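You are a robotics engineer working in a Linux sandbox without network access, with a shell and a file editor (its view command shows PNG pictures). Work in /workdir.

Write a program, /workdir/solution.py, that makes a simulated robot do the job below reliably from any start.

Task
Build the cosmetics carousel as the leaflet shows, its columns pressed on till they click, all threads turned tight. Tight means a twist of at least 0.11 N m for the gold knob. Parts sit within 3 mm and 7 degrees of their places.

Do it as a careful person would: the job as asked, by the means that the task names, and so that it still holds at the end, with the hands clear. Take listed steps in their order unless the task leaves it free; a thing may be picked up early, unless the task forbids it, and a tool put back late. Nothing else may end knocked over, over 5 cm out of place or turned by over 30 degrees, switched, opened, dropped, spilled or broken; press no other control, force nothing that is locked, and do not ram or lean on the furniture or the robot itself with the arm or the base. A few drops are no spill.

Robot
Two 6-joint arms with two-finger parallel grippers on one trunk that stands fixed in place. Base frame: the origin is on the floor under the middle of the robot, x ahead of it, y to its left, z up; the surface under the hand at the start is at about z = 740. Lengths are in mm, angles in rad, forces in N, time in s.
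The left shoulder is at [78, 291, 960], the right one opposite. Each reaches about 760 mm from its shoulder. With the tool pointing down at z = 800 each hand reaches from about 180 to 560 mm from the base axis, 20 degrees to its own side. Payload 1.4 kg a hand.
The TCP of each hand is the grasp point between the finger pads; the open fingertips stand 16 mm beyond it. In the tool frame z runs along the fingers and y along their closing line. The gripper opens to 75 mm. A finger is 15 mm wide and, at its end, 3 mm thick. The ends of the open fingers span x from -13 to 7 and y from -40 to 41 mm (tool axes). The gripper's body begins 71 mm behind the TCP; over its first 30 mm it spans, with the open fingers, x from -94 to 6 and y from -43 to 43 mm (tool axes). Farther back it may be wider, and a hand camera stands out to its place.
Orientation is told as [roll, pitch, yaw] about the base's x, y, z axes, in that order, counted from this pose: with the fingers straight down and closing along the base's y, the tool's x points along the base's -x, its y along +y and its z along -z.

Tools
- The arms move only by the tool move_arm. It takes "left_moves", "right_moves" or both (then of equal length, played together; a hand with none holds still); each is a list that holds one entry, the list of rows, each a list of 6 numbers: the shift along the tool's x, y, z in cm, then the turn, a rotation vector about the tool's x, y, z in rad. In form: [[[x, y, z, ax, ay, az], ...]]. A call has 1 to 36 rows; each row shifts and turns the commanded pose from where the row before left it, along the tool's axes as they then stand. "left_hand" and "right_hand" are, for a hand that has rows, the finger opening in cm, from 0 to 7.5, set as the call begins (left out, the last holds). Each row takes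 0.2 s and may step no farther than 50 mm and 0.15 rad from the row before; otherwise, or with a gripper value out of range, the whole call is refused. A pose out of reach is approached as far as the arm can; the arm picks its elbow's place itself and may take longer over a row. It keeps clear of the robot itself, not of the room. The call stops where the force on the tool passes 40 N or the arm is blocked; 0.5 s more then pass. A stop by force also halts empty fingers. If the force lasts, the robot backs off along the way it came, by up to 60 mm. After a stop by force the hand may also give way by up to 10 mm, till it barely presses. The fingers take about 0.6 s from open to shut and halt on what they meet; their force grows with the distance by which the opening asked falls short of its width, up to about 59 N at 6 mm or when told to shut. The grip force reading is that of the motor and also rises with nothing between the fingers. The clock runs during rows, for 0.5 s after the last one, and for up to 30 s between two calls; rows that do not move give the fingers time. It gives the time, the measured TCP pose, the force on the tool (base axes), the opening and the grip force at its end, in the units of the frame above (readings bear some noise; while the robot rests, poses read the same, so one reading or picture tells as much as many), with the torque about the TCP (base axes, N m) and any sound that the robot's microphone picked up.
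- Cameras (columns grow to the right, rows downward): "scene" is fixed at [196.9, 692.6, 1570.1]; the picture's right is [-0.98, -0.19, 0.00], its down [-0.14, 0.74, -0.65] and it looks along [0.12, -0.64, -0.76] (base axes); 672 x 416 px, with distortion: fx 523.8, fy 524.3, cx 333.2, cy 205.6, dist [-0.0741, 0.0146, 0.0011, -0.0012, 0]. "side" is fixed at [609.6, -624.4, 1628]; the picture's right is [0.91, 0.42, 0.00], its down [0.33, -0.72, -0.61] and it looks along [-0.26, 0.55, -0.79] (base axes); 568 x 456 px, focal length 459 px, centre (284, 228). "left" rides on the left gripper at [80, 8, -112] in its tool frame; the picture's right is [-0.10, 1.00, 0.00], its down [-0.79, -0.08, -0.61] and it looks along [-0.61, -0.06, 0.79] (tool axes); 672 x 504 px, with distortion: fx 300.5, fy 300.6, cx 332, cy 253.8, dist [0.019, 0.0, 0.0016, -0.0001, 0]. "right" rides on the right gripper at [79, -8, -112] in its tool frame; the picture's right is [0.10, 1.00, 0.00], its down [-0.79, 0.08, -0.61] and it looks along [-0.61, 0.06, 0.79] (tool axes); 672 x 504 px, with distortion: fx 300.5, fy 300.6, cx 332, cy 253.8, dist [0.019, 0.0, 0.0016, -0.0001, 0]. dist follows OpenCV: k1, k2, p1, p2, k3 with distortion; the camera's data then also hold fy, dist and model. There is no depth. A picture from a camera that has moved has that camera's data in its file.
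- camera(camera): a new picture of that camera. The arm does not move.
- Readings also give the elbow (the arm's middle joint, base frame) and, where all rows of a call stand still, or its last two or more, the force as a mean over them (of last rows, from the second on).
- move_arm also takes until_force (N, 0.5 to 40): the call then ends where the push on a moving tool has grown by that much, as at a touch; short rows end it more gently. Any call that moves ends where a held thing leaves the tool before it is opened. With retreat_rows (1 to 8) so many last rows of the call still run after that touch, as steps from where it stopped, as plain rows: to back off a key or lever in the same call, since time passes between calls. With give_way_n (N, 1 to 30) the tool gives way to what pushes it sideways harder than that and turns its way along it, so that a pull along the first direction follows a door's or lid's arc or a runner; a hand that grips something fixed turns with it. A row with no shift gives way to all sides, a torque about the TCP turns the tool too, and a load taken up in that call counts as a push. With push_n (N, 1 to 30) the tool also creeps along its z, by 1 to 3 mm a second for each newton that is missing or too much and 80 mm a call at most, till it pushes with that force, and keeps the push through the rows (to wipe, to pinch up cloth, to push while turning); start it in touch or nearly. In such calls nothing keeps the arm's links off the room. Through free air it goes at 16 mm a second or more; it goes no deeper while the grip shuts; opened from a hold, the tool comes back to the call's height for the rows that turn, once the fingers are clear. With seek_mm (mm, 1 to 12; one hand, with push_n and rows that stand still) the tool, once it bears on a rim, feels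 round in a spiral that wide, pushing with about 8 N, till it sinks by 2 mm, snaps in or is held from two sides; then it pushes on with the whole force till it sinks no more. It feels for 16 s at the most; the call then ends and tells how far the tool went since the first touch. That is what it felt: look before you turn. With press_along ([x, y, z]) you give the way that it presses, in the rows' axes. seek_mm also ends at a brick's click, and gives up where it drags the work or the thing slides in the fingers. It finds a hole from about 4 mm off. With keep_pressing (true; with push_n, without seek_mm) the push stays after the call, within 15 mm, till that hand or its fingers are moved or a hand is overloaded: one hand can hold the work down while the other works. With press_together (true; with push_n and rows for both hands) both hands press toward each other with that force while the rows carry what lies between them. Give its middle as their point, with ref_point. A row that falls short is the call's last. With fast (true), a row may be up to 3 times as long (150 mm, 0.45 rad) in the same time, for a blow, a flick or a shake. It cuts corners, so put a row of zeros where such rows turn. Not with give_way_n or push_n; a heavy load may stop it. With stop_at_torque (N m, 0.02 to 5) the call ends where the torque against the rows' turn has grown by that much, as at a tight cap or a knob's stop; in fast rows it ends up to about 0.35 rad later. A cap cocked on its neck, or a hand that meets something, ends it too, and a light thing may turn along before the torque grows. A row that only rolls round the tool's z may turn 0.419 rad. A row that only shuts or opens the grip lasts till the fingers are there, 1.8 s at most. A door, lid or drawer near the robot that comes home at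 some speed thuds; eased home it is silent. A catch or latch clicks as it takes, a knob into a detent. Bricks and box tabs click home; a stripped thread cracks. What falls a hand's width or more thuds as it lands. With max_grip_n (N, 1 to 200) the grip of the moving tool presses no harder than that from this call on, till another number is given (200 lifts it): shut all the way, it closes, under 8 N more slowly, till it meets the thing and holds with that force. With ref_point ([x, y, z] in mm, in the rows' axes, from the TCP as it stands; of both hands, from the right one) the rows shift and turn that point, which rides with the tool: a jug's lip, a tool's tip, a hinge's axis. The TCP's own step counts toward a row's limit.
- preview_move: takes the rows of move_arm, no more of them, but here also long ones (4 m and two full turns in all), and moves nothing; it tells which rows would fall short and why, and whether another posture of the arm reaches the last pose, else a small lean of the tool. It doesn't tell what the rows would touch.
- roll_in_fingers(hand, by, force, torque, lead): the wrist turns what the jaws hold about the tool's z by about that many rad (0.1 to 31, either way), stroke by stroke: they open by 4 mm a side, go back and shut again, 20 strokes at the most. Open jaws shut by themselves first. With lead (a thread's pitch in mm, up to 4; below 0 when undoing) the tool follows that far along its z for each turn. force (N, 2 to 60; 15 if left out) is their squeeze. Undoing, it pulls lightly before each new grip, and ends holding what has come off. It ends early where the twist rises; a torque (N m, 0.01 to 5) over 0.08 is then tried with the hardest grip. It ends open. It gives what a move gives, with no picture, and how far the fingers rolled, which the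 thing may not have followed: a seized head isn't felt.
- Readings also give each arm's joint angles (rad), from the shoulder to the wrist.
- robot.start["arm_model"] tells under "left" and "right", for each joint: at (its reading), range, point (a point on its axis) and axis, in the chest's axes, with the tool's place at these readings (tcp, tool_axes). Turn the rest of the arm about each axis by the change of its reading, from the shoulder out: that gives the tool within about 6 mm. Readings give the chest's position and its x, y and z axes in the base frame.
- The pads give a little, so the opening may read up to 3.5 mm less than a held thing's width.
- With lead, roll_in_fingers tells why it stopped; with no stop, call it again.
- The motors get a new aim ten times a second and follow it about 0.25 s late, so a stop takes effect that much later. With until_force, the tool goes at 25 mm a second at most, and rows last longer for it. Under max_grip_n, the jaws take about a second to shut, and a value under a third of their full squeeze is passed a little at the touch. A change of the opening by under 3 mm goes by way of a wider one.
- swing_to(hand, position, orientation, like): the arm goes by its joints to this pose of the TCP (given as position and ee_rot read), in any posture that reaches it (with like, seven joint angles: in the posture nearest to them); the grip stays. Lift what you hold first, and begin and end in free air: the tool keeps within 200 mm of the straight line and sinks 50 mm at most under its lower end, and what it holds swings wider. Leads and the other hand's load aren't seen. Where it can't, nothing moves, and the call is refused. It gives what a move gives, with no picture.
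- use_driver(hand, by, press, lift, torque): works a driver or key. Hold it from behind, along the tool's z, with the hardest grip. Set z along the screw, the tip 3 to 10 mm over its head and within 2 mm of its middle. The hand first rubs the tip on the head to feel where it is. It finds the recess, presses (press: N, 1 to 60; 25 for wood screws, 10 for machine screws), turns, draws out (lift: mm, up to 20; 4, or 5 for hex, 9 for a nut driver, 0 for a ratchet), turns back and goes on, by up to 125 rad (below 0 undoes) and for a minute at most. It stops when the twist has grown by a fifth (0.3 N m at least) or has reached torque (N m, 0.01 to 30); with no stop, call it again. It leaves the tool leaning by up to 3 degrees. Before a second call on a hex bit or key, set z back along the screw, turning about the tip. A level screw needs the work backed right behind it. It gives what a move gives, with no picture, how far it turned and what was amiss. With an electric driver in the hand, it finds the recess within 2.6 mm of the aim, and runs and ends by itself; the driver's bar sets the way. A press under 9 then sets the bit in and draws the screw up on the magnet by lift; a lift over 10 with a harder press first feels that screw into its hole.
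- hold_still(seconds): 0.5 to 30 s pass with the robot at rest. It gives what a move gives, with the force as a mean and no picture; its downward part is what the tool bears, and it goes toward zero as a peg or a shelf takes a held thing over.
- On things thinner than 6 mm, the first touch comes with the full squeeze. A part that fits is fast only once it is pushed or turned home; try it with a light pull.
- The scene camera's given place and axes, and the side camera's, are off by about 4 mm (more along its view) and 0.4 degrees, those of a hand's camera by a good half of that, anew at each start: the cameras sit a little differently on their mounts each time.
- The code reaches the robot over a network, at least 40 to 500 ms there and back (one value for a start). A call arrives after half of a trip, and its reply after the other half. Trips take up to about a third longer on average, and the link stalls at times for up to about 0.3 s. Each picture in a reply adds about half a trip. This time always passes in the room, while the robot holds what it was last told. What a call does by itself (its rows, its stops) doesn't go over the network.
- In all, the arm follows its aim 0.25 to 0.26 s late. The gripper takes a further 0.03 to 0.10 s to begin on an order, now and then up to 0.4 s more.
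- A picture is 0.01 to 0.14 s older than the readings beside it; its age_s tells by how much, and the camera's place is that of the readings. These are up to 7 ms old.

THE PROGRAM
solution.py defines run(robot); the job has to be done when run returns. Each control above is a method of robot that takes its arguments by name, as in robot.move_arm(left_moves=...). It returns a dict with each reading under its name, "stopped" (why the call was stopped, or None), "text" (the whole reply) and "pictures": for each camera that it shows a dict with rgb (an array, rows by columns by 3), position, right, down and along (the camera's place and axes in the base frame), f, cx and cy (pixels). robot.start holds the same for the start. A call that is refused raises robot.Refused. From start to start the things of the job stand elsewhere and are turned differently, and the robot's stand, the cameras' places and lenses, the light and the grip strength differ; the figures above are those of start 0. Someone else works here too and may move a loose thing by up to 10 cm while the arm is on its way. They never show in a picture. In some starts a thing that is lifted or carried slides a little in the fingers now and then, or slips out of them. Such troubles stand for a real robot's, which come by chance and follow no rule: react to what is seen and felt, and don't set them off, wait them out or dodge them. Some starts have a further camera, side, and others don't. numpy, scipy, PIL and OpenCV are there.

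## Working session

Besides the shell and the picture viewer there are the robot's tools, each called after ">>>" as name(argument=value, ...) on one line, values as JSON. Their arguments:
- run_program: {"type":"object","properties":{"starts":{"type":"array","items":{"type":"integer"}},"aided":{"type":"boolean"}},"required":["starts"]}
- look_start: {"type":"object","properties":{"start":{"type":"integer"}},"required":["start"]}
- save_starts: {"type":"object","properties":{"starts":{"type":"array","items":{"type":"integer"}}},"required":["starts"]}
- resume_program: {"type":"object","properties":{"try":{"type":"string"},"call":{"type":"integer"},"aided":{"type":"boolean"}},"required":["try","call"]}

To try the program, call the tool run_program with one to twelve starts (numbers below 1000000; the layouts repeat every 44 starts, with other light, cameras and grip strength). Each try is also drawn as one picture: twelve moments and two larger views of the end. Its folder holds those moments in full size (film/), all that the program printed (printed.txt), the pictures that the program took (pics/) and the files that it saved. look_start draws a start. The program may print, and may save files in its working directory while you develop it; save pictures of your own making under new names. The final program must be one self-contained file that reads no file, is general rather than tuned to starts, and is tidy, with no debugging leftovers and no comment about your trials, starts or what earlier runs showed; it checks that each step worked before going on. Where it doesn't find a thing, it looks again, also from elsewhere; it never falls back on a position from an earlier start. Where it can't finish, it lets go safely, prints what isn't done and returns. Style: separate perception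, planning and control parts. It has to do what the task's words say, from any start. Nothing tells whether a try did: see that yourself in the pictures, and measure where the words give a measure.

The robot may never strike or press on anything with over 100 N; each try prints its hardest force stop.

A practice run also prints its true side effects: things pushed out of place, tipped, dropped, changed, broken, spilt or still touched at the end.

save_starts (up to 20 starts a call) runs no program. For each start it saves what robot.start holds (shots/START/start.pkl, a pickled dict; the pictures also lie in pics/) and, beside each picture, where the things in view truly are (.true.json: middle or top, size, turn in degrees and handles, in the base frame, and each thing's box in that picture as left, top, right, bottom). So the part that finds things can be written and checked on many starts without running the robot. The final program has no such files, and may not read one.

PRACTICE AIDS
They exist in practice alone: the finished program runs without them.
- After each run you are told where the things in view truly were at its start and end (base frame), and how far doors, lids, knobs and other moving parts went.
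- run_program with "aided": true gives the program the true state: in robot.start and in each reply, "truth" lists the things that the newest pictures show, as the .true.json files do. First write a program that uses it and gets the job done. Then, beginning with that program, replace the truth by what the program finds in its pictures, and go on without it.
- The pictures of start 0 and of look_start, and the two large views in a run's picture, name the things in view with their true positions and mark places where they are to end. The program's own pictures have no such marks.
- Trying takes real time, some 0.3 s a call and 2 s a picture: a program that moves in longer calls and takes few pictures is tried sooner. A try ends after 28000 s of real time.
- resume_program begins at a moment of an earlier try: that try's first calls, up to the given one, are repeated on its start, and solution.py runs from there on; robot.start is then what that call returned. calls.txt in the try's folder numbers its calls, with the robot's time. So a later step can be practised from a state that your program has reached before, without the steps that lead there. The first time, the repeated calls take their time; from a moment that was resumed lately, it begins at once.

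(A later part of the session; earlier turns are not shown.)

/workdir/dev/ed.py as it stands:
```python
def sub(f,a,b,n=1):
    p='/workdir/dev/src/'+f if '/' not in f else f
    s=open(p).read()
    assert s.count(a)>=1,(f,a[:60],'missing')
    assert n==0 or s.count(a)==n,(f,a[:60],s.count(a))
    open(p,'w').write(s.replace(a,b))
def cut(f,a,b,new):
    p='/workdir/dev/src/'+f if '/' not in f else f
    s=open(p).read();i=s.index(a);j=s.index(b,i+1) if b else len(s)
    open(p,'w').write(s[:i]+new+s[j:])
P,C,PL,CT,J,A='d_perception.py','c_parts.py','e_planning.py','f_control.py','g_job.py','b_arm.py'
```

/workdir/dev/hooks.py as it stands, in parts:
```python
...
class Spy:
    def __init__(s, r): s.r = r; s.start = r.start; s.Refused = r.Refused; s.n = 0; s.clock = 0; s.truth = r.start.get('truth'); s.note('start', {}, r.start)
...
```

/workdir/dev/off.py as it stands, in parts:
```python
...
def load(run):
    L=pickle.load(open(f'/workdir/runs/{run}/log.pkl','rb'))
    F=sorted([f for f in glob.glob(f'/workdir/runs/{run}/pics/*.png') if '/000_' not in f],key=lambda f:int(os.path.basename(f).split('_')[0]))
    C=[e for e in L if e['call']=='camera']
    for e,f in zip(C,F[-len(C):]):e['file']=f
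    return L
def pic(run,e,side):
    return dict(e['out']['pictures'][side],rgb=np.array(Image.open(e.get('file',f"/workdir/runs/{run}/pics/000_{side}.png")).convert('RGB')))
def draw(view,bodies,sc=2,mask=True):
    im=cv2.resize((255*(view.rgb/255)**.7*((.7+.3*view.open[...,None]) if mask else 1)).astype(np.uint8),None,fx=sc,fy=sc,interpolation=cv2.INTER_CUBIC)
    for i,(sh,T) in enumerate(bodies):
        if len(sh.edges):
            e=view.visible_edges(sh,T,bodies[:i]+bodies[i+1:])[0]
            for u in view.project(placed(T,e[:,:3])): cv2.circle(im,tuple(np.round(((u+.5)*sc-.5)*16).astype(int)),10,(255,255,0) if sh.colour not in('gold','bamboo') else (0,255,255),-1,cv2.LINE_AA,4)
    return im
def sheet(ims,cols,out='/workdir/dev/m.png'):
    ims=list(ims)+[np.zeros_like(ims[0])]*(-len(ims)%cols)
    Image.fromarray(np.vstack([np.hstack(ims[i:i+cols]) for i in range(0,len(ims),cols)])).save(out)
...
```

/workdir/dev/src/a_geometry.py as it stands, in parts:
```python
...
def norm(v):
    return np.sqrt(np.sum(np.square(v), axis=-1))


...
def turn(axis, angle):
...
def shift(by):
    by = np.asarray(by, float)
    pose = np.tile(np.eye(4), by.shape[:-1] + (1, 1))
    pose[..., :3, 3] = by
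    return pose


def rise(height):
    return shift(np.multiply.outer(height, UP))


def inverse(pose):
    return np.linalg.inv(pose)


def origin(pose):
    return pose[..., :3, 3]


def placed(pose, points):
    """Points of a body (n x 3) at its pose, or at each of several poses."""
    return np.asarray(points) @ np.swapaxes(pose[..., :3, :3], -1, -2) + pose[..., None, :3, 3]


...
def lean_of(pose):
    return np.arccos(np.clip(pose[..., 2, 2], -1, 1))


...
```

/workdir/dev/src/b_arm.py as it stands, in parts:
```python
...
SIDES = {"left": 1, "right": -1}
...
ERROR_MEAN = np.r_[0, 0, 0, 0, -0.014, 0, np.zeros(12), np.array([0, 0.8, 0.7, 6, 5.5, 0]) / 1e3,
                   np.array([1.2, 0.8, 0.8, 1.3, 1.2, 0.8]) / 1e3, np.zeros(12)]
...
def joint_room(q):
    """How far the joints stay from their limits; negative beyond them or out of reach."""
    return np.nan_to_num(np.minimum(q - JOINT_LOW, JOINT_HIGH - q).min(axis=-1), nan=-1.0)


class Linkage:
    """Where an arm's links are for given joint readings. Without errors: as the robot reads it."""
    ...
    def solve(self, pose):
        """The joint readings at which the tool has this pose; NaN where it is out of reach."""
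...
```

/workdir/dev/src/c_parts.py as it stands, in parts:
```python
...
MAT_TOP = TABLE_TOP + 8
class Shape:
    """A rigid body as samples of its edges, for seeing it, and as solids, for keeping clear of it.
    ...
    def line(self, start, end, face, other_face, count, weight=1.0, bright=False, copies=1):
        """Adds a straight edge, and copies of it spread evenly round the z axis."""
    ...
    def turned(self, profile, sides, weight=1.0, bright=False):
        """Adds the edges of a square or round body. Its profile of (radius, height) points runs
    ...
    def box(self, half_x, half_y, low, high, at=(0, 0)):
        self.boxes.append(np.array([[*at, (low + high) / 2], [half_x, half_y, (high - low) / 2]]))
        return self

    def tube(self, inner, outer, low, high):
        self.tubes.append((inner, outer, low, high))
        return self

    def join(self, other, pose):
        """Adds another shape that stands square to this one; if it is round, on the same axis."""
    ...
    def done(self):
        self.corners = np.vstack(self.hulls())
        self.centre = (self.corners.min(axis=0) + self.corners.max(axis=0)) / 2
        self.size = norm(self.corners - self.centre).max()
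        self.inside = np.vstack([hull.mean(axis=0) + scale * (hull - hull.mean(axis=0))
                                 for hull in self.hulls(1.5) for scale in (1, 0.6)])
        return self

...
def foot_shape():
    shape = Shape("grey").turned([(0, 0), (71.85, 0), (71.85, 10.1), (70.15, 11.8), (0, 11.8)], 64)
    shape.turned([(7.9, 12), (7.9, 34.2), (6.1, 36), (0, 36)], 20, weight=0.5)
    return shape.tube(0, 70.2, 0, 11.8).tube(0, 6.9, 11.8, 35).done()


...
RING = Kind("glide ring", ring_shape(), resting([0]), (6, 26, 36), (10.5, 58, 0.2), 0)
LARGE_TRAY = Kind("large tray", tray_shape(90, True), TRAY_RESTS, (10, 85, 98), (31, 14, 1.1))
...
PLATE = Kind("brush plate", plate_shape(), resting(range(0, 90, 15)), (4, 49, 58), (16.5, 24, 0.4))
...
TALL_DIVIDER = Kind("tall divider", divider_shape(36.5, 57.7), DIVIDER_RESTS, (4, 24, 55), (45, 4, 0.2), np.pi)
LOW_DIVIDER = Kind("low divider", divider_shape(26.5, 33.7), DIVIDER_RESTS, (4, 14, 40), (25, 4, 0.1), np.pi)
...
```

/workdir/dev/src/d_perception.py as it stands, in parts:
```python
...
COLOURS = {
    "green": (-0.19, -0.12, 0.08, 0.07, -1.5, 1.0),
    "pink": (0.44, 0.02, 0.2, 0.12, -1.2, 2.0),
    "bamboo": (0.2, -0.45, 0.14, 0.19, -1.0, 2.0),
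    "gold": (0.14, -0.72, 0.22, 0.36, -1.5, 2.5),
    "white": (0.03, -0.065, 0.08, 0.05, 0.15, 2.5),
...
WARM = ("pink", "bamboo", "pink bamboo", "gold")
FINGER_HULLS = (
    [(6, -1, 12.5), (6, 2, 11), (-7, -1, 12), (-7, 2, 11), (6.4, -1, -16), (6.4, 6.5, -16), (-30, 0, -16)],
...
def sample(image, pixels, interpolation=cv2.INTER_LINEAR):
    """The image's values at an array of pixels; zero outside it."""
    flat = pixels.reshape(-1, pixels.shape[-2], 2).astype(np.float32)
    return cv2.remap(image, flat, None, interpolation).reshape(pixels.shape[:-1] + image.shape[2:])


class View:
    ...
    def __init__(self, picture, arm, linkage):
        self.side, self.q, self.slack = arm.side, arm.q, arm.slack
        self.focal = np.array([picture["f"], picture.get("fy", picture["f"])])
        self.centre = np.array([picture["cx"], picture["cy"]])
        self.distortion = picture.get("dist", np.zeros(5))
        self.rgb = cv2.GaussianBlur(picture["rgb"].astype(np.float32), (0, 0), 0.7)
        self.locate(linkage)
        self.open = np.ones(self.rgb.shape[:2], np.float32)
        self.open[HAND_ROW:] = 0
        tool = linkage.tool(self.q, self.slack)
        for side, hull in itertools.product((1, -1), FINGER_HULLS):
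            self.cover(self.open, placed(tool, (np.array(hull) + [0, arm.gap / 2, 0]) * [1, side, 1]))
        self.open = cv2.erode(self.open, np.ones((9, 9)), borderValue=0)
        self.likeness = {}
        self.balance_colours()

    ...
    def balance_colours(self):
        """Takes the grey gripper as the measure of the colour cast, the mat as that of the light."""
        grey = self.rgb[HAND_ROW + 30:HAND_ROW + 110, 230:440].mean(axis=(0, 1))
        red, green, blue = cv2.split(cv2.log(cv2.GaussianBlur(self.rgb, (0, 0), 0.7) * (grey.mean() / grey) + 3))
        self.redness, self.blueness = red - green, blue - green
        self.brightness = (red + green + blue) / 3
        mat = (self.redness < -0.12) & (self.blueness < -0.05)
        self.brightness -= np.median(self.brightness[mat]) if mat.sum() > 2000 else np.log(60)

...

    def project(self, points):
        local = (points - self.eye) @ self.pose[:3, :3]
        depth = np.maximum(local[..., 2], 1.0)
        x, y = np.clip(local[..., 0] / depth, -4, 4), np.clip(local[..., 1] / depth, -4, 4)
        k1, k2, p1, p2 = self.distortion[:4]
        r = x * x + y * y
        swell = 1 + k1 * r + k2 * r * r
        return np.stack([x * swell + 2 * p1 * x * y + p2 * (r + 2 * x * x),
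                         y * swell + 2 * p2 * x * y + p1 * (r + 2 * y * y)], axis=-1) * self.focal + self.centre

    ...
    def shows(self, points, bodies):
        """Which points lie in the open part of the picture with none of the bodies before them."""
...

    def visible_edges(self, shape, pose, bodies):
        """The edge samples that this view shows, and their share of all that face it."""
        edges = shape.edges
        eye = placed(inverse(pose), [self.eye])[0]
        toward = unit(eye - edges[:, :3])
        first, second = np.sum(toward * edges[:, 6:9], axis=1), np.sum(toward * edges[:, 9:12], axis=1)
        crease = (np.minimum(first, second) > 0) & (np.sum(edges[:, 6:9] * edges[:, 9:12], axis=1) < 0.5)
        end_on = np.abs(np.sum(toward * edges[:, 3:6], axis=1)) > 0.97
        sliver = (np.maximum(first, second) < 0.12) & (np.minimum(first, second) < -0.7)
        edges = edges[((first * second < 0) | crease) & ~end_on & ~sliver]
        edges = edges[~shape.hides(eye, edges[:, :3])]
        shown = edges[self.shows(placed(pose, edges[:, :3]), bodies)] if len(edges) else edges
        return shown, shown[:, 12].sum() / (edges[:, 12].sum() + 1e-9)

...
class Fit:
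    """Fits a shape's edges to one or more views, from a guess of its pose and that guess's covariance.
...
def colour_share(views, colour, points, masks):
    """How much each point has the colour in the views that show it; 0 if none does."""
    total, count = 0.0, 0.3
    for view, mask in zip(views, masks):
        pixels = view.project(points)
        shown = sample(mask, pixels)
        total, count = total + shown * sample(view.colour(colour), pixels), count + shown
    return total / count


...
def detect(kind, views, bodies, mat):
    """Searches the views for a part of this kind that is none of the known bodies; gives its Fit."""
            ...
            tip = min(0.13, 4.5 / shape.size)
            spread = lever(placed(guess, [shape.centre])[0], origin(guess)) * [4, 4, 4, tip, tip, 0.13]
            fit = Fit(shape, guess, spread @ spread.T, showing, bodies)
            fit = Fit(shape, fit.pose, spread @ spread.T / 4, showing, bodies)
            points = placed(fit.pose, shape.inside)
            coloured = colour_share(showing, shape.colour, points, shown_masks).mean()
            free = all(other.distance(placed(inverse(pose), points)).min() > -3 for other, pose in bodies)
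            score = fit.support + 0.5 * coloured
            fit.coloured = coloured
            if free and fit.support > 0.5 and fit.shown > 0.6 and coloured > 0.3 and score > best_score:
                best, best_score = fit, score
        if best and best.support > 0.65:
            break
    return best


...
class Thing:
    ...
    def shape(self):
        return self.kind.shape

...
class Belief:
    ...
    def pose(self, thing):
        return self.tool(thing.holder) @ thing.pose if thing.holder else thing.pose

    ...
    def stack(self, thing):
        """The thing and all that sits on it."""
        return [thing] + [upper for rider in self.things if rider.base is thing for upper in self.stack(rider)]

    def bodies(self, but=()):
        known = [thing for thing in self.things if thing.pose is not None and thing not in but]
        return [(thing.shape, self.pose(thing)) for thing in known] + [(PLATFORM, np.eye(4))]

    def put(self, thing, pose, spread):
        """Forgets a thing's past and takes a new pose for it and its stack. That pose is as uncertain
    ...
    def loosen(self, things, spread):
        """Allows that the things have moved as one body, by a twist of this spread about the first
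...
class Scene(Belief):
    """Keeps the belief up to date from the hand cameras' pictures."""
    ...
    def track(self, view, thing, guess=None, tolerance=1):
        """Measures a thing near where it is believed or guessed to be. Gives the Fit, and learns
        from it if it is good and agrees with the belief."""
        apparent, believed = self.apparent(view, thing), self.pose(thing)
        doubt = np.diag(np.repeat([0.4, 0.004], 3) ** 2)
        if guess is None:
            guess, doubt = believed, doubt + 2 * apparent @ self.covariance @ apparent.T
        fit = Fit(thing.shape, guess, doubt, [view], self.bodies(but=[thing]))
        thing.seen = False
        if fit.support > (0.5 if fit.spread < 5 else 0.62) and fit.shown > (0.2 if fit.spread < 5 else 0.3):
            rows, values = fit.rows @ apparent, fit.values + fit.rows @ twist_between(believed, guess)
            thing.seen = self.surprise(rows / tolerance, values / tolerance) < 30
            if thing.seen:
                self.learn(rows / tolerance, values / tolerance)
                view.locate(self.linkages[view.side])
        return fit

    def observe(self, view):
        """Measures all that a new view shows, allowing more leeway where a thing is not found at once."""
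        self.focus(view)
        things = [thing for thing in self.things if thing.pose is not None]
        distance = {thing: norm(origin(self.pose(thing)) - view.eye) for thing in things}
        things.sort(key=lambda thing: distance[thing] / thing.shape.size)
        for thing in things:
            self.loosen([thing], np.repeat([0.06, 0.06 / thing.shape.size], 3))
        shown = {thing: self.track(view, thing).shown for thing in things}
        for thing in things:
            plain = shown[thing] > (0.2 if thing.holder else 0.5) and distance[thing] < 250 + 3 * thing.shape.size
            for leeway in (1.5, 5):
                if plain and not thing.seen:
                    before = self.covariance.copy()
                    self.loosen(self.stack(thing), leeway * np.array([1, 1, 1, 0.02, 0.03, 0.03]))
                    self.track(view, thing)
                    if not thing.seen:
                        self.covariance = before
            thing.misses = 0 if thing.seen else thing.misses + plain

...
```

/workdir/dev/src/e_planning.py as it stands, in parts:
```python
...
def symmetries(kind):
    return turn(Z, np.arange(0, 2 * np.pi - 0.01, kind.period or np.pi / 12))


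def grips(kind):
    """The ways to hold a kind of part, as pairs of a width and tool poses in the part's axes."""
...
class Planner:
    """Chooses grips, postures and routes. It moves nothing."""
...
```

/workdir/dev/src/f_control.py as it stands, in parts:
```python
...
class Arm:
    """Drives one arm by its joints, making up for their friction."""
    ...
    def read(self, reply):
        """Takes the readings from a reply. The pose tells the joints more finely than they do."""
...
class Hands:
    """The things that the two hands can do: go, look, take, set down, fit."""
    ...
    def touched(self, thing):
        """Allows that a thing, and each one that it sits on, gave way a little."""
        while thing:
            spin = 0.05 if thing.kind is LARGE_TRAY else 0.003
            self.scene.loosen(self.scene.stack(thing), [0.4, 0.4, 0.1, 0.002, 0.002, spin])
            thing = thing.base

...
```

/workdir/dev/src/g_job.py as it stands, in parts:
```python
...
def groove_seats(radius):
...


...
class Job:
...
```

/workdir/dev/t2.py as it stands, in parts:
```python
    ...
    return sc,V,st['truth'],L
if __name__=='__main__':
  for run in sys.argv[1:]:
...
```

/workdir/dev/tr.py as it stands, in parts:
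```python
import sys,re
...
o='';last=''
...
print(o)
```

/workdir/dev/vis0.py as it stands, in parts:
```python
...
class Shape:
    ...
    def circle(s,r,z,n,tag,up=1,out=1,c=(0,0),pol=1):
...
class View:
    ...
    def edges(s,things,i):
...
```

```bash
cd /workdir; cat dev/mock.py dev/why.py; ls dev/sur shots | head -30
```

```text
exec(open('/workdir/dev/off.py').read())
import traceback
class Fake:
    class Refused(Exception):pass
    def __init__(s,st):
        s.start=st;a={k:Arm(s,k) for k in SIDES};s.q={k:a[k].q for k in a};s.T={k:a[k].nominal.tool(a[k].q) for k in a};s.gap={k:75 for k in a};s.t=0;s.n=0;s.width=0;s.np=0
    def out(s):
        o=dict(stopped=None,clock=s.t)
        for k,q in s.q.items():
            T=Linkage(k).tool(q);g=-SIDES[k];o[k+'_position']=origin(T);o[k+'_ee_rot']=Rotation.from_matrix((T@inverse(pointing(0,0)))[:3,:3]).as_euler('xyz')
            o[k+'_joint angles']=[g*q[0],q[1],0,q[2],q[3],g*q[4]+QUARTER,g*q[5]];o[k+'_finger_gap']=s.gap[k];o[k+'_ft_force']=[0,0,0];o[k+'_wrist_torque']=[0,0,0]
        return o
    def move_arm(s,**kw):
        s.n+=1
        for k in SIDES:
            if k+'_hand' in kw:s.gap[k]=kw[k+'_hand']*10 or s.width
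            for r in kw.get(k+'_moves',[[]])[0]:
                assert norm(np.array(r[:3]))<=5 and norm(np.array(r[3:]))<=.15,r
                s.T[k]=s.T[k]@twisted(np.eye(4),np.array(r)*np.repeat([10,1],3));a=Linkage(k).solve(s.T[k]);s.t+=.2
                if joint_room(a)<0:print('   aim beyond limits',k,a);continue
                arm=JOB.hands.arms[k];a=a-arm.bearing(a,arm.load*UP);f=arm.friction(a,np.ones(6))
                if not s.frozen:s.q[k]=np.clip(s.q[k],a-f,a+f)
        s.t+=.8;return s.out()
    frozen=False
def look(s,side):
    R.np+=1;s.views[side]=s.views.get(side) or s.scene.view(side,R.start['pictures'][side])
    for t in s.scene.things:t.seen=True
    return s.views[side]
Hands.look=look
def survey(s):
    sc=s.scene;sc.mat=MAT
    for t,p in zip([t for t in sc.things if not t.base],POSES):
        if p is not None:sc.put(t,p,np.ones(6)*.01)
    for k in SIDES:s.arms[k].follow([([s.planner.parked(k)],.8)])
Hands.survey=survey
_t=Hands.take
def take(s,t,tr):
    R.width=tr.width-1;OUT.append(''.join(w[0] for w in t.kind.name.split())+tr.side[0].upper()+'%.0f'%np.degrees(np.pi-lean_of(t.pose@tr.grip))+('>' if tr.stopover is not None else ''));_t(s,t,tr)
Hands.take=take
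_p=Arm.press
def press(s,*a):R.frozen=True;_p(s,*a)
Arm.press=press
_r=Arm.relax
def relax(s):_r(s);R.frozen=False
Arm.relax=relax
_j=Job.__init__
def ji(s,r):_j(s,r);globals()['JOB']=s
Job.__init__=ji
exec(open('/workdir/dev/why.py').read())
MC={0:(379,-15),10:(422,-204),13:(462,-128),16:(424,-120),20:(457,-205),21:(424,-26),26:(519,22),3:(362,-77),37:(495,-24),38:(510,-30),39:(522,-101),5:(470,-22)}
for s in map(int,sys.argv[1:]):
    R=Fake(pickle.load(open(f'/workdir/shots/{s}/start.pkl','rb')));POSES=pickle.load(open(f'/workdir/dev/sur/011_start{s}.sur','rb'))['poses'];MAT=(Shape().box(180,360,0,748).done(),shift([*MC[s],0]));OUT=[];t0=time.time()
    try:run(R)
    except Trouble as e:OUT.append(str(e))
    except Exception:traceback.print_exc()
    print(s,round(time.time()-t0),'cpu',round(R.t),'s',R.n,R.np,' '.join(OUT))
def why(pl,thing,goals,lift):
    sc=pl.scene
    for name,places in(('pick',thing.pose[None]),('place',np.array(goals))):
        for side in SIDES:
            w,poses=grips(thing.kind)[0];T=places[:,None,None]@(symmetries(thing.kind)@poses[:,None]);o=[]
            for c in range(len(poses)):
                t=T[:,c].reshape(-1,4,4);ok=t[:,2,2]<-.2;ch='.'
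                for k,(st,gap) in enumerate(((t,opening(w)),(t,w),(t@rise(-BACK_OFF),opening(w)),(rise(lift)@t,w))):
                    q=sc.linkages[side].solve(st);ok=ok&(joint_room(q)>.04)
                    if not ok.any():ch='.-bl'[k];break
                    r=pl.clearance(side,np.nan_to_num(q),gap,None,[thing],pl.parked(OTHER[side]));m=np.where(ok,r.min(1),-99);ok=ok&(m>-.5)
                    if not ok.any():ch='[%s%d]'%('OCBL'[k],r[m.argmax()].argmin());break
                else:ch='+'
                o.append(ch)
            print('  ',name,side[0],origin(places[0]).round(),''.join(o))
_tr=Planner.transfer
def tr(s,*a):
    o=_tr(s,*a)
    if o is None:why(s,*a)
    return o
Planner.transfer=tr
dev/sur:
011_start0.sur
011_start10.sur
011_start13.sur
011_start16.sur
011_start20.sur
011_start21.sur
011_start26.sur
011_start3.sur
011_start37.sur
011_start38.sur
011_start39.sur
011_start5.sur

shots:
0
1
10
11
12
13
14
15
16
17
18
19
2
20
21
```

```bash
cd /workdir; cat > dev/t9.py <<'EOF'
exec(open('/workdir/dev/off.py').read())
ims=[]
for run in sys.argv[1:]:
  L=pickle.load(open(f'/workdir/runs/{run}/log.pkl','rb'))
  for side in SIDES:
    E=[e for e in L if e.get('side')==side and 'aims' in e]
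    if len(E)<100:continue
    for j in (3,4,5):
      im=np.full((240,240,3),255,np.uint8)
      for y in range(-40,41,10):cv2.line(im,(0,120-6*y),(700,120-6*y),(200,200,200) if y else (0,0,0),1);cv2.line(im,(120+3*y,0),(120+3*y,300),(200,200,200) if y else (0,0,0),1)
      for i,(p,e) in enumerate(itertools.pairwise(E)):
        if len(e['aims'])==3 and np.allclose(e['aims'][0],e['aims'][1]):
            a=(e['aims'][0]-p['q'])[j]*1e3;s=(e['q']-p['q'])[j]*1e3;f=min(1,i/200)
            cv2.circle(im,(int(120+3*a),int(120-6*s)),2,(int(255*f),0,int(255*(1-f))),-1)
      cv2.putText(im,run[9:]+side+str(j+1),(5,12),0,.4,(0,0,0));ims.append(im)
sheet(ims,6)
EOF
python dev/t9.py $(ls runs | grep 013)
```

```text
(no output)
```

View /workdir/dev/m.png

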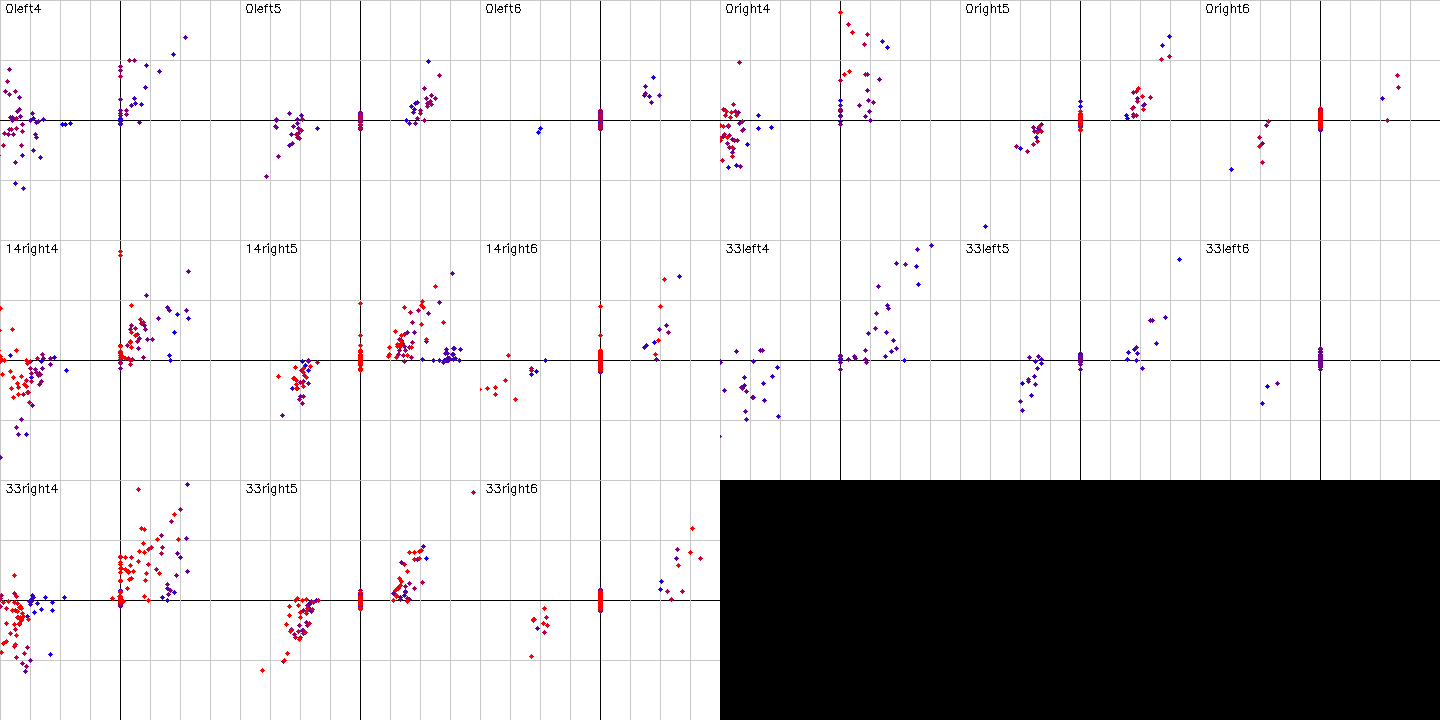

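```bash
cd /workdir; cat > dev/sh.py <<'EOF'
# sh.py RUN n[,crop cx,cy,half] ... : logged looks with the belief drawn over them
exec(open('/workdir/dev/off.py').read())
def restore(L,e):
    job=Job.__new__(Job);oi=Hands.__init__
    def init(s,r):s.arms={k:Arm(r,k) for k in SIDES};s.scene=Scene(s.arms,r.start['pictures']);s.planner=Planner(s.scene);s.views={}
    Hands.__init__=init;job.__init__(types.SimpleNamespace(start=L[0]['out']));Hands.__init__=oi
    sc=job.scene;st=e['state']
    for t,(p,h,b,seat,seen,m) in zip(sc.things,st['things']):t.pose,t.holder,t.base,t.seat,t.seen,t.misses=p,h,None if b is None else sc.things[b],seat,seen,m
    for k,(m,er) in st['err'].items():sc.linkages[k]=Linkage(k,m,er);vars(sc.arms[k]).update(st['arms'][k]);sc.postures[k]=sc.arms[k].q
    sc.covariance=e['cov'].astype(float);b,T=st['mat'];sc.mat=(Shape().box(*b[1][:2],0,MAT_TOP).done(),T)
    return job
if __name__=='__main__' and sys.argv[0].endswith('sh.py'):
  ims=[];raw=False;cols=3;W=448
  for a in sys.argv[1:]:
    if '_' in a:run=a;L=load(run);continue
    if a=='raw':raw=not raw;continue
    if a=='big':cols=2;W=672;continue
    v=list(map(int,a.split(',')));e=[e for e in L if 'state' in e and e['n']>=v[0]][0];sc=restore(L,e).scene
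    view=sc.view(e['side'],pic(run,e,e['side']));k=max(1,round(W/2/v[3])) if len(v)>1 else 1
    im=draw(view,[] if raw else sc.bodies(),k,False)
    if len(v)>1:x,y,h=v[1:];im=im[max(0,int(k*(y-h*.56))):int(k*(y+h*.56)),max(0,k*(x-h)):k*(x+h)]
    else:im=im[:376]
    im=cv2.resize(im,(W,int(W*.56)),interpolation=cv2.INTER_AREA);cv2.putText(im,f"{run[9:]}:{e['n']}",(3,12),0,.45,(255,0,255));ims.append(im)
  sheet(ims,min(cols,len(ims)))
EOF
python dev/sh.py 013_start14 39 013_start0 39 013_start33 39
cat > dev/t10.py <<'EOF'
exec(open('/workdir/dev/off.py').read())
import json
for s in range(44):
    T=[x for f in glob.glob(f'/workdir/shots/{s}/pics/*scene*.true.json') for x in (lambda d:d if isinstance(d,list) else d['things'])(json.load(open(f)))]
    f=[x for x in T if x['name']=='carousel foot']
    if not f:continue
    c=np.array(f[0]['centre']);c[2]=748;d=min(norm(c[:2]-[60,y]) for y in (300,-300))
    if d<470:continue
    o=[]
    for name,kind,z,r in (('td',TALL_DIVIDER,24,49.6),('ld',LOW_DIVIDER,108,39.6),('pl',PLATE,216,0)):
        row=''
        for yaw in np.radians(np.arange(0,90,7.5)):
            seats=shift(c)@turn(Z,yaw)@rise(z+25)@groove_seats(r);best=np.full(4,9.)
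            for side in SIDES:
                for w,p in grips(kind):
                    t=seats[:,None,None]@(symmetries(kind)@p[:,None]);q=Linkage(side,errors=ERROR_MEAN).solve(t)
                    ok=(joint_room(q)>.1)&(q[...,2]>.7);best=np.minimum(best,np.where(ok,np.pi-lean_of(t),9).reshape(4,-1).min(1))
            row+='.' if best.max()>2 else str(int(round(np.degrees(best.max())/7.5)))
        o.append(row)
    print(s,c[:2].round(),round(d),*o)
EOF
python dev/t10.py
```

```text
5 [473.  31.] 493 222222222222 333333344433 444444444444
15 [460. -33.] 481 222222222222 333343333333 444433444444
17 [565. -30.] 573 577666666666 687776666667 666666667777
21 [495. -19.] 518 333444334333 444544444444 555444555555
22 [ 575. -153.] 536 ...954544444 ....95655564 555555566655
24 [520.  17.] 540 444444444554 555555555564 666655555555
26 [515.  20.] 534 444444444444 455555555554 566655555555
27 [457.  16.] 488 222222111222 333333333333 444444444444
29 [522. -76.] 513 333643333333 447665444444 544444455555
31 [505. -88.] 493 222222222222 336643333333 444444444444
32 [515. -31.] 529 333554434444 546555545554 555555555565
37 [471. -27.] 493 222222222222 333444333333 444444444444
38 [583. -15.] 596 687766666677 888777666778 777666777777
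39 [ 517. -104.] 497 222222222222 337743343334 444444444544
41 [515. -30.] 529 433554434444 546555545554 555555555566
```

View /workdir/dev/m.png

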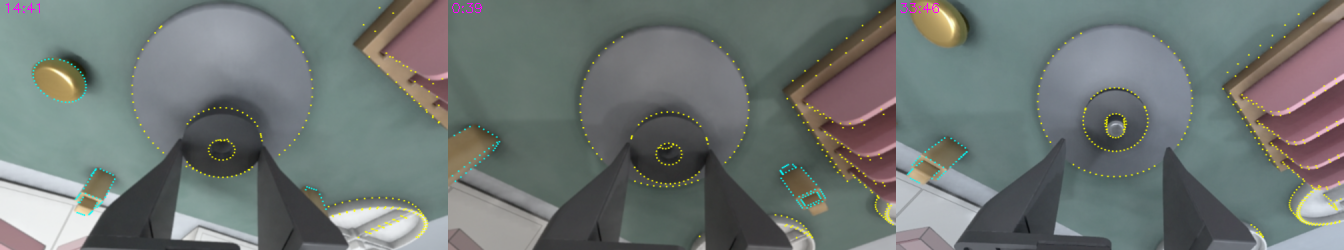

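```bash
cd /workdir; python dev/sh.py big 013_start0 39,560,180,200 013_start33 46,560,110,150; python - <<'EOF'
exec(open('/workdir/dev/sh.py').read())
for run in ('013_start0','013_start33','013_start14'):
    L=load(run);E=[e for e in L if 'state' in e];tr=L[0]['out']['truth']
    for e in E[0:12:3]:
        sc=restore(L,e).scene;f=err(sc.things[0],tr)
        print(run,e['n'],' '.join(''.join(w[0] for w in t.kind.name.split())[-3:]+str((err(t,tr)-f).round().astype(int).tolist()).replace(' ','') for t in sc.things if t.pose is not None and not t.holder and not t.base))
EOF
```

```text
013_start0 32 f[0,0,0] lt[1,0,1] mt[-1,-1,1] bp[0,-1,1] ttd[-9223372036854775808,-9223372036854775808,-9223372036854775808] tld[-9223372036854775808,-9223372036854775808,-9223372036854775808] st[1,1,1] gr[0,-1,1] lc[0,-1,1] sc[-21,260,-11] sc[0,-1,1] gk[-9223372036854775808,-9223372036854775808,-9223372036854775808]
013_start0 41 f[0,0,0] lt[1,0,1] mt[-1,-1,1] bp[-1,0,1] ttd[-9223372036854775808,-9223372036854775808,-9223372036854775808] tld[-9223372036854775808,-9223372036854775808,-9223372036854775808] st[1,1,1] lc[0,-1,0] sc[-21,260,-12] sc[0,-1,1] gk[-9223372036854775808,-9223372036854775808,-9223372036854775808]
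013_start0 57 f[0,0,0] mt[-1,-1,1] bp[0,0,1] ttd[-9223372036854775808,-9223372036854775808,-9223372036854775808] tld[-9223372036854775808,-9223372036854775808,-9223372036854775808] st[1,1,1] lc[0,-1,0] sc[-21,260,-12] sc[0,-1,1] gk[-9223372036854775808,-9223372036854775808,-9223372036854775808]
013_start0 74 f[0,0,0] mt[-1,-1,0] bp[0,0,1] ttd[-9223372036854775808,-9223372036854775808,-9223372036854775808] tld[-9223372036854775808,-9223372036854775808,-9223372036854775808] st[1,1,1] lc[0,-1,0] sc[-21,260,-12] sc[0,0,1] gk[-9223372036854775808,-9223372036854775808,-9223372036854775808]
013_start33 32 f[0,0,0] lt[-1,3,1] mt[0,-1,1] bp[-1,0,1] ttd[-9223372036854775808,-9223372036854775808,-9223372036854775808] tld[-9223372036854775808,-9223372036854775808,-9223372036854775808] st[-1,2,1] gr[-1,0,1] lc[0,0,1] sc[0,0,1] sc[-8,62,1]
013_start33 46 f[0,0,0] lt[-1,2,1] mt[0,-1,1] bp[-1,-1,1] ttd[-9223372036854775808,-9223372036854775808,-9223372036854775808] tld[-9223372036854775808,-9223372036854775808,-9223372036854775808] st[-1,1,1] lc[0,0,1] sc[0,-1,1] sc[-8,61,1]
013_start33 58 f[0,0,0] mt[-1,3,-1] bp[-2,3,0] ttd[-9223372036854775808,-9223372036854775808,-9223372036854775808] tld[-9223372036854775808,-9223372036854775808,-9223372036854775808] st[-2,5,-1] lc[-1,4,-1] sc[-1,3,-1] sc[-9,65,-1]
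013_start33 67 f[0,0,0] mt[-1,2,-1] bp[-2,3,0] ttd[-9223372036854775808,-9223372036854775808,-9223372036854775808] tld[-9223372036854775808,-9223372036854775808,-9223372036854775808] st[-2,5,0] lc[-1,4,-1] sc[0,3,0] sc[-9,65,0]
013_start14 32 f[0,0,0] lt[1,1,1] mt[-1,-2,1] bp[-2,-1,2] ttd[-9223372036854775808,-9223372036854775808,-9223372036854775808] tld[-9223372036854775808,-9223372036854775808,-9223372036854775808] st[1,2,1] gr[0,-2,1] lc[1,0,1] sc[-49,-75,9] sc[1,-1,1] gk[-9223372036854775808,-9223372036854775808,-9223372036854775808]
013_start14 49 f[0,0,0] lt[1,0,1] mt[-2,-3,1] bp[-2,-2,1] ttd[-9223372036854775808,-9223372036854775808,-9223372036854775808] tld[-9223372036854775808,-9223372036854775808,-9223372036854775808] st[0,1,1] lc[1,0,1] sc[-50,-76,9] sc[1,-1,1] gk[-9223372036854775808,-9223372036854775808,-9223372036854775808]
013_start14 62 f[0,0,0] mt[-2,-2,1] bp[-2,-1,1] ttd[-9223372036854775808,-9223372036854775808,-9223372036854775808] tld[-9223372036854775808,-9223372036854775808,-9223372036854775808] st[1,2,1] lc[0,0,1] sc[-50,-75,9] sc[1,-1,1] gk[-9223372036854775808,-9223372036854775808,-9223372036854775808]
013_start14 79 f[0,0,0] mt[-1,-2,1] bp[-2,-1,1] ttd[-9223372036854775808,-9223372036854775808,-9223372036854775808] tld[-9223372036854775808,-9223372036854775808,-9223372036854775808] st[1,2,1] lc[1,0,1] sc[-50,-75,9] sc[1,-1,0] gk[-9223372036854775808,-9223372036854775808,-9223372036854775808]
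numpy/_core/fromnumeric.py:3860: RuntimeWarning: Mean of empty slice.
  return _methods._mean(a, axis=axis, dtype=dtype,
numpy/_core/_methods.py:144: RuntimeWarning: invalid value encountered in scalar divide
  ret = ret.dtype.type(ret / rcount)
<stdin>:6: RuntimeWarning: invalid value encountered in cast
```

View /workdir/dev/m.png

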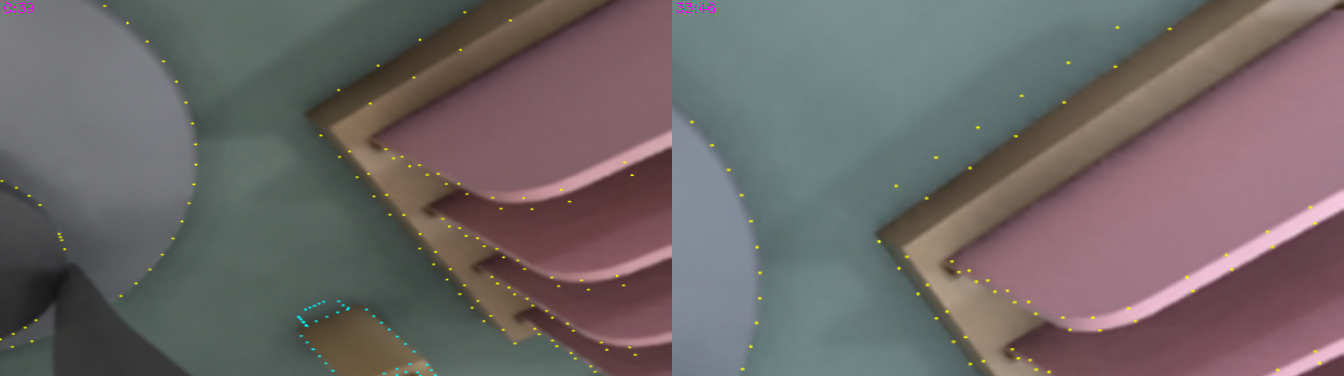

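```bash
cd /workdir; cat > dev/rp.py <<'EOF'
# rp.py RUN from to [v]: replays the logged looks with the present tracker
exec(open('/workdir/dev/sh.py').read())
run=sys.argv[1];a,b=map(int,sys.argv[2:4]);V=len(sys.argv)>4
L=load(run);E=[e for e in L if 'state' in e and a<=e['n']<=b];sc=restore(L,E[0]).scene
ab=lambda t:''.join(w[0] for w in t.kind.name.split())[:2]+str(sc.things.index(t))
_t=Scene.track;REC={}
def tr(s,v,t,*a,**k):
    f=_t(s,v,t,*a,**k);REC.setdefault(t,[]).append((f.support,f.shown,f.spread,t.seen));return f
Scene.track=tr
S=[];t0=time.time();miss={}
for e in E[1:]:
    st=e['state']
    for k in SIDES:vars(sc.arms[k]).update(st['arms'][k])
    for t,(p,h,b,seat,seen,m) in zip(sc.things,st['things']):
        if h!=t.holder:
            t.holder,t.base,t.seat=h,None if b is None else sc.things[b],seat
            if t.base:
                if t.kind in(RING,LARGE_TRAY) and run<'014':t.seat=rise(4.)@seat
                Hands.touched(types.SimpleNamespace(scene=sc),t.base)
            sc.put(t,p if h or not t.base else t.base.pose@t.seat,[0.8,0.5,0.7,0.012,0.03,0.012] if h else [1,1,1.5,.03,.03,.04])
    REC.clear();view=sc.view(e['side'],pic(run,e,e['side']));sc.observe(view)
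    R={t:r for t,r in REC.items() if r[0][1]>.3 and norm(origin(sc.pose(t))-view.eye)<250+3*t.shape.size}
    for t,r in R.items():
        S.append((r[0][3],r[-1][3],r[-1][0]))
        if not r[0][3]:miss[ab(t)[:2]]=miss.get(ab(t)[:2],0)+1
    if V:print(e['n'],' '.join(ab(t)+'*'*bool(t.holder)+':'+'>'.join('%.0f%s'%(x[0]*100,'' if x[3] else '!') for x in r)+'(%.0f)'%r[0][2] for t,r in R.items()))
print(run,len(E),'looks',len(S),'first, final, support',np.mean(S,0).round(3).tolist(),'%.1fs'%((time.time()-t0)/len(E)),miss)
EOF
python dev/rp.py 013_start0 0 80 v; python dev/rp.py 013_start33 0 70 v; for s in 0 14; do python dev/rp.py 013_start$s 0 300 & done; wait;  python dev/rp.py 013_start33 0 300
```

```text
37 ro9:93(3) bp3:91(2) mt2:88(1) f0:89(1) gr15*:90(3) ld10:85(2) ld11:90(1) ld12:92(1) sc18:93(1) gk19:82(1)
39 f0:92(3) ro4:83!>86(1) td5:85(5) gr15*:84(1) lc16:78(2) sc17:66(1)
41 f0:88(1) ro4:85(1) gr15*:82(1) lc16:81(1) sc17:65(1)
48 f0:86(2) ro4:96(1) td5:76(1) td6:94(1) td7:86(1) lc16:89(1) gr15:70(3) sc17:67(1)
51 lt1:90(3)
57 lt1*:89(5)
60 lt1*:91(1) f0:80(2)
62 lt1*:88(1) ro4:100(3) ro9:89(1) td5:70(2) td6:69(3) lc16:85(2) ld13:94(1) ld12:94(1) ld11:100(1)
74 lt1:92(7) ro4:100(2) ro9:90(1) td5:78(1) td6:82(2) lc16:83(1) ld13:95(1) ld12:93(1) sc18:94(1)
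77 ro4:90(2) lt1:89(1) ro9:93(1) td5:87(1) td6:91(1) td7:92(2) td8:94(2) st14:93(1) ld13:87(1) ld12:89(1) ld11:85(1) sc17:56(1) sc18:90(1)
013_start0 11 looks 64 first, final, support [0.984, 1.0, 0.864] 0.1s {'ro': 1}
36 ro9:85(3) mt2:91(1) f0:72!(1) ld13:98(2) gr15*:93(3) ld12:91(1) ld11:98(1) ld10:99(1)
38 f0:71(3) ro4:89!(1) td5:92(5) gr15*:87(1) sc18:93(1)
46 f0:64(2) ro4:91(1) td5:77(1) td6:94(1) td7:89(1) td8:83(1) gr15:87(3) st14:93(1) sc18:93(1)
49 lt1:90(4)
55 lt1*:88(5)
58 lt1*:86(2) f0:65!>80(1) ro9:78!>92(1) gr15:82!>84(2)
60 lt1*:87(1) ro9:67(2) lc16:83(3) ld10:92(2) ld11:92(1) ld12:85(1) ld13:85(1) sc18:96(1)
62 lt1*:87(1) ro9:79(1) lc16:85(1) ld10:97(1) ld11:97(1) ld12:91(1) ld13:85(1) sc18:96(1)
67 lt1*:89(1) ro9:77(1) lc16:85(1) ld10:99(1) ld11:94(1) ld12:92(1) ld13:75(1) sc18:95(1)
013_start33 10 looks 52 first, final, support [0.904, 0.962, 0.877] 0.1s {'f0': 2, 'ro': 2, 'gr': 1}
013_start14 45 looks 289 first, final, support [0.965, 0.979, 0.829] 0.1s {'td': 4, 'ld': 4, 'gk': 1, 'ro': 1}
013_start0 49 looks 393 first, final, support [0.977, 0.995, 0.875] 0.1s {'ro': 1, 'lt': 2, 'td': 4, 'mt': 1, 'lc': 1}
013_start33 46 looks 333 first, final, support [0.949, 0.976, 0.891] 0.1s {'f0': 2, 'ro': 4, 'gr': 1, 'ld': 1, 'lt': 3, 'td': 4, 'lc': 1, 'sc': 1}
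```

```bash
cd /workdir; cat > dev/t11.py <<'EOF'
exec(open('/workdir/dev/sh.py').read())
ims=[]
for run,ns in (('013_start0',(37,39,41,48,60)),('013_start33',(36,38,46,58)),('013_start14',(38,39,40,41,49,62,60))):
  L=load(run);E=[e for e in L if 'state' in e and e['n']<=max(ns)];sc=restore(L,E[0]).scene;f=sc.things[0];P=f.pose;sc.put(f,P,np.zeros(6)+1e-3)
  _t=Scene.track
  for e in E[1:]:
    st=e['state']
    for k in SIDES:vars(sc.arms[k]).update(st['arms'][k])
    for t,(p,h,b,seat,seen,m) in zip(sc.things,st['things']):
        if h!=t.holder:t.holder=h;sc.put(t,p,[0.8,0.5,0.7,0.012,0.03,0.012] if h else [2,2,2.5,.03,.03,.04])
    view=sc.view(e['side'],pic(run,e,e['side']));f.pose=None;sc.observe(view)
    ring=Shape('grey').turned([(71.85,0),(71.85,10.1),(0,10.1)],90).tube(0,70,0,10).done();ring.edges=ring.edges[np.abs(ring.edges[:,5])<.5]
    ed=ring.edges[view.shows(placed(P,ring.edges[:,:3]),sc.bodies())]
    if len(ed)<30:continue
    an=np.linspace(0,2*np.pi,360);r=np.arange(62,80,.25)[:,None];pts=placed(P,np.stack([r*np.cos(an),r*np.sin(an),10.1+0*r*an],-1).reshape(-1,3)).reshape(len(r),-1,3)
    im=sample(view.rgb,view.project(pts),cv2.INTER_CUBIC);im=np.clip(im*130/np.median(im),0,255).astype(np.uint8);im[39,::8]=255,255,0
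    d=placed(inverse(P),[view.eye])[0];cv2.circle(im,(int(np.degrees(np.arctan2(d[1],d[0]))%360),68),3,(255,0,0),-1);cv2.putText(im,'%d %.0f/%.0f'%(e['n'],norm(d[:2]),d[2]),(2,10),0,.35,(255,0,255));ims.append(im)
sheet(ims,3)
EOF
python dev/t11.py
```

```text
(no output)
```

View /workdir/dev/m.png

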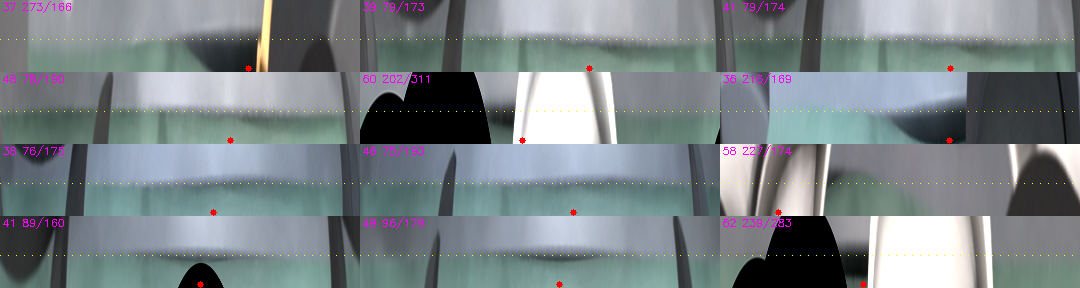

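```bash
cd /workdir; cp -r dev/src /tmp/src_013; python - <<'EOF'
exec(open('/workdir/dev/ed.py').read())
sub(C,'''shape.turned([(7.9, 12), (7.9, 34.2)''','''shape.turned([(7.9, 16), (7.9, 34.2)''')
sub(C,'.tube(0, 70.2, 0, 11.8).tube(0, 6.9, 11.8, 35)','.tube(0, 70.2, 0, 11.8).tube(0, 30, 11.8, 16).tube(0, 6.9, 16, 35)')
sub(P,'''        self.likeness = {}
''','')
cut(P,'        self.redness, self.blueness = red','    def project','''        self.tints = np.dstack([red - green, blue - green, (red + green + blue) / 3])
        mat = (red - green < -0.12) & (blue - green < -0.05)
        self.tints[..., 2] -= np.median(self.tints[mat, 2]) if mat.sum() > 2000 else np.log(60)

    def colour(self, names, pixels):
        """How much each of the pixels looks like any of the named colours, from 0 to 1."""
        redness, blueness, brightness = np.moveaxis(sample(self.tints, pixels), -1, 0)
        misses = [((redness - red) / red_spread) ** 2 + ((blueness - blue) / blue_spread) ** 2
                  + ((brightness - np.clip(brightness, dark, light)) / 0.15) ** 2
                  for red, blue, red_spread, blue_spread, dark, light in map(COLOURS.get, names.split())]
        return 1 / (1 + (np.min(misses, axis=0) / 1.6) ** 3)

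''')
sub(P,'shown * sample(view.colour(colour), pixels)','shown * view.colour(colour, pixels)')
sub(P,'            fit.coloured = coloured\n','')
cut(P,'        fit = Fit(thing.shape, guess, doubt','            rows, values = fit.rows','''        bodies = self.bodies(but=[thing])
        fit = Fit(thing.shape, guess, doubt, [view], bodies)
        tolerance *= 2 if thing.shape.colour in FAINT else 1
        thing.seen = False
        least_support, least_shown = (0.5, 0.2) if fit.spread < 5 else (0.62, 0.3)
        if fit.support > least_support and fit.shown > least_shown and view.tinted(thing.shape, fit.pose, bodies):
''')
sub(P,'''    def visible_edges(''','''    def tinted(self, shape, pose, bodies):
        """Whether the picture has a body's colour where it should show that body."""
        points = placed(pose, shape.inside)
        shown = self.shows(points, bodies)
        self.last = (self.colour(shape.colour, self.project(points)) @ shown / (shown.sum()+1e-9), shown.sum())
        return self.colour(shape.colour, self.project(points)) @ shown >= 0.0 * shown.sum()

    def visible_edges(''')
sub(P,'FINGER_HULLS = (','FAINT = ("grey", "black", "gold")  # colours whose outlines are hard to place\nFINGER_HULLS = (')
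cut(P,'            for leeway in (1.5, 5):','                    self.track(view, thing)\n                    if not','''            for leeway in (0.6, 2, 5):
                if plain and not thing.seen:
                    before = self.covariance.copy()
                    tipping = leeway if thing.holder or thing.base else 0.6
                    self.loosen(self.stack(thing), [leeway, leeway, tipping, 0.02 * tipping, 0.03 * tipping, 0.03 * leeway])
''')
sub('/workdir/dev/rp.py','''    f=_t(s,v,t,*a,**k);''','''    v.last=None;f=_t(s,v,t,*a,**k)
    if v.last and v.last[1]:COL.setdefault(ab(t)[:2],[]).append((v.last[0],e['n']))
    ''')
sub('/workdir/dev/rp.py','REC={}','REC={};COL={}')
open('/workdir/dev/rp.py','a').write("print('  ',' '.join('%s:%s@%d'%(k,','.join('%.0f'%x for x in np.percentile(np.array(v)[:,0]*100,[0,10,50])),min(v)[1]) for k,v in COL.items()))\n")
EOF
for s in 0 14; do python dev/rp.py 013_start$s 0 400 & done; wait;  python dev/rp.py 013_start33 0 500;python dev/rp.py 013_start43 0 500
```

```text
013_start14 61 looks 356 first, final, support [0.941, 0.952, 0.809] 0.1s {'td': 3, 'ld': 11, 'gk': 2, 'ro': 5}
   mt:59,67,78@288 gr:91,92,95@38 sc:37,86,93@277 f0:61,62,65@62 ro:33,39,59@83 lt:21,56,79@318 gk:37,82,97@236 td:71,83,98@166 lc:88,95,97@291 bp:53,54,72@64 ld:4,55,95@391 st:81,84,89@83
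013_start0 66 looks 521 first, final, support [0.967, 0.987, 0.868] 0.1s {'ro': 3, 'td': 6, 'lc': 2, 'lt': 3, 'mt': 2, 'sc': 1}
   ro:32,48,67@37 bp:46,47,77@37 mt:68,75,96@37 f0:58,65,81@60 gr:98,98,99@60 ld:80,96,100@299 sc:57,80,96@273 gk:80,87,94@321 td:4,91,99@262 lc:93,96,99@299 lt:52,71,79@299 st:66,66,73@324
013_start33 82 looks 510 first, final, support [0.947, 0.969, 0.869] 0.1s {'f0': 1, 'ro': 5, 'gr': 1, 'ld': 10, 'lt': 2, 'td': 3, 'lc': 1, 'sc': 1, 'mt': 3}
   ro:32,45,69@67 mt:66,69,84@301 f0:72,76,81@38 ld:71,94,99@369 gr:85,85,99@58 td:16,91,100@220 st:74,80,89@38 sc:83,93,96@350 lt:49,61,76@465 lc:50,95,99@471 bp:49,53,96@76
013_start43 11 looks 44 first, final, support [1.0, 1.0, 0.843] 0.1s {}
   f0:67,69,75@62 mt:60,74,90@39 bp:51,51,52@68 gr:83,87,98@62 sc:60,79,94@51 gk:59,62,75@62 ro:50,50,58@41 td:98,98,100@51 lc:91,91,91@51 lt:71,71,72@65 ld:92,93,100@76
```

```bash
cd /workdir; python - <<'EOF'
exec(open('/workdir/dev/ed.py').read())
cut(P,'        self.last = (','        return self.colour(shape','')
sub(P,'>= 0.0 * shown.sum()','>= 0.2 * shown.sum()')
EOF
cat > dev/sv.py <<'EOF'
# sv.py RUN KIND x y : repeats the survey's search for one kind
exec(open('/workdir/dev/sh.py').read())
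run=sys.argv[1];L=load(run);E=[e for e in L if 'state' in e];sc=restore(L,E[0]).scene;views=[]
for e in L:
    if e['call']=='camera' and e['n']<E[0]['n']:
        vars(sc.arms[e['side']]).update(q=e['q'],slack=e['slack'],gap=e['gap']);views.append(sc.view(e['side'],pic(run,e,e['side'])))
t=[t for t in sc.things if t.kind is eval(sys.argv[2])][-1];_b=blobs
def blobs(*a):
    for s in _b(*a):print('blob',s);yield s
_F=Fit.__init__
def fi(s,*a):_F(s,*a);print('%.0f/%.0f'%(s.support*100,s.shown*100),end=' ')
Fit.__init__=fi
f=detect(t.kind,views,sc.bodies(but=[t]),sc.mat);print(f and (origin(f.pose),lean_of(f.pose)))
c=np.r_[[*map(float,sys.argv[3:5])],760] if len(sys.argv)>3 else origin(f.pose);ims=[]
for v in views:
    u=v.project(c).astype(int)
    if 0<u[0]<672 and 0<u[1]<362:ims.append(cv2.getRectSubPix(draw(v,[(t.shape,f.pose)] if f else [],3),(180,180),(3.*u[0],3.*u[1])))
sheet(ims,min(7,len(ims)))
EOF
python dev/sv.py 013_start33 KNOB 480 -200;  python dev/tr.py 013_start33 0 50
```

```text
blob [ 444. -219.    0.]
35/100 38/100 32/100 37/100 34/100 35/100 34/100 34/100 31/100 31/100 31/100 32/100 33/100 34/100 29/100 32/100 None
 CHECKPOINT survey lost: gk19
30 76s gr15 [370 -236 748.1 ] (right, 58, tilt, 0, False) r f0:73/41 t(1 4 4 1) g(0,) 56.5 r f0!:73/48 gr15*:93/84 r f0:73/70 gr15*:86/84 t(15 -1 9 -8) s19.2 s4.9 p3 g(75.0,) 74.6 r f0:67/91 SEATED gr15 True [-0.7 -0.2 4.4 -0.5 -0.8 -0.4]
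46 140s lt1 [472 213 748] (left, 14, tilt, 15, False) l f0!:0/0 t(2 -3 -5 -4)
```

```bash
cd /workdir; python dev/sv.py 013_start33 KNOB 444 -219 >/dev/null
```

```text
(no output)
```

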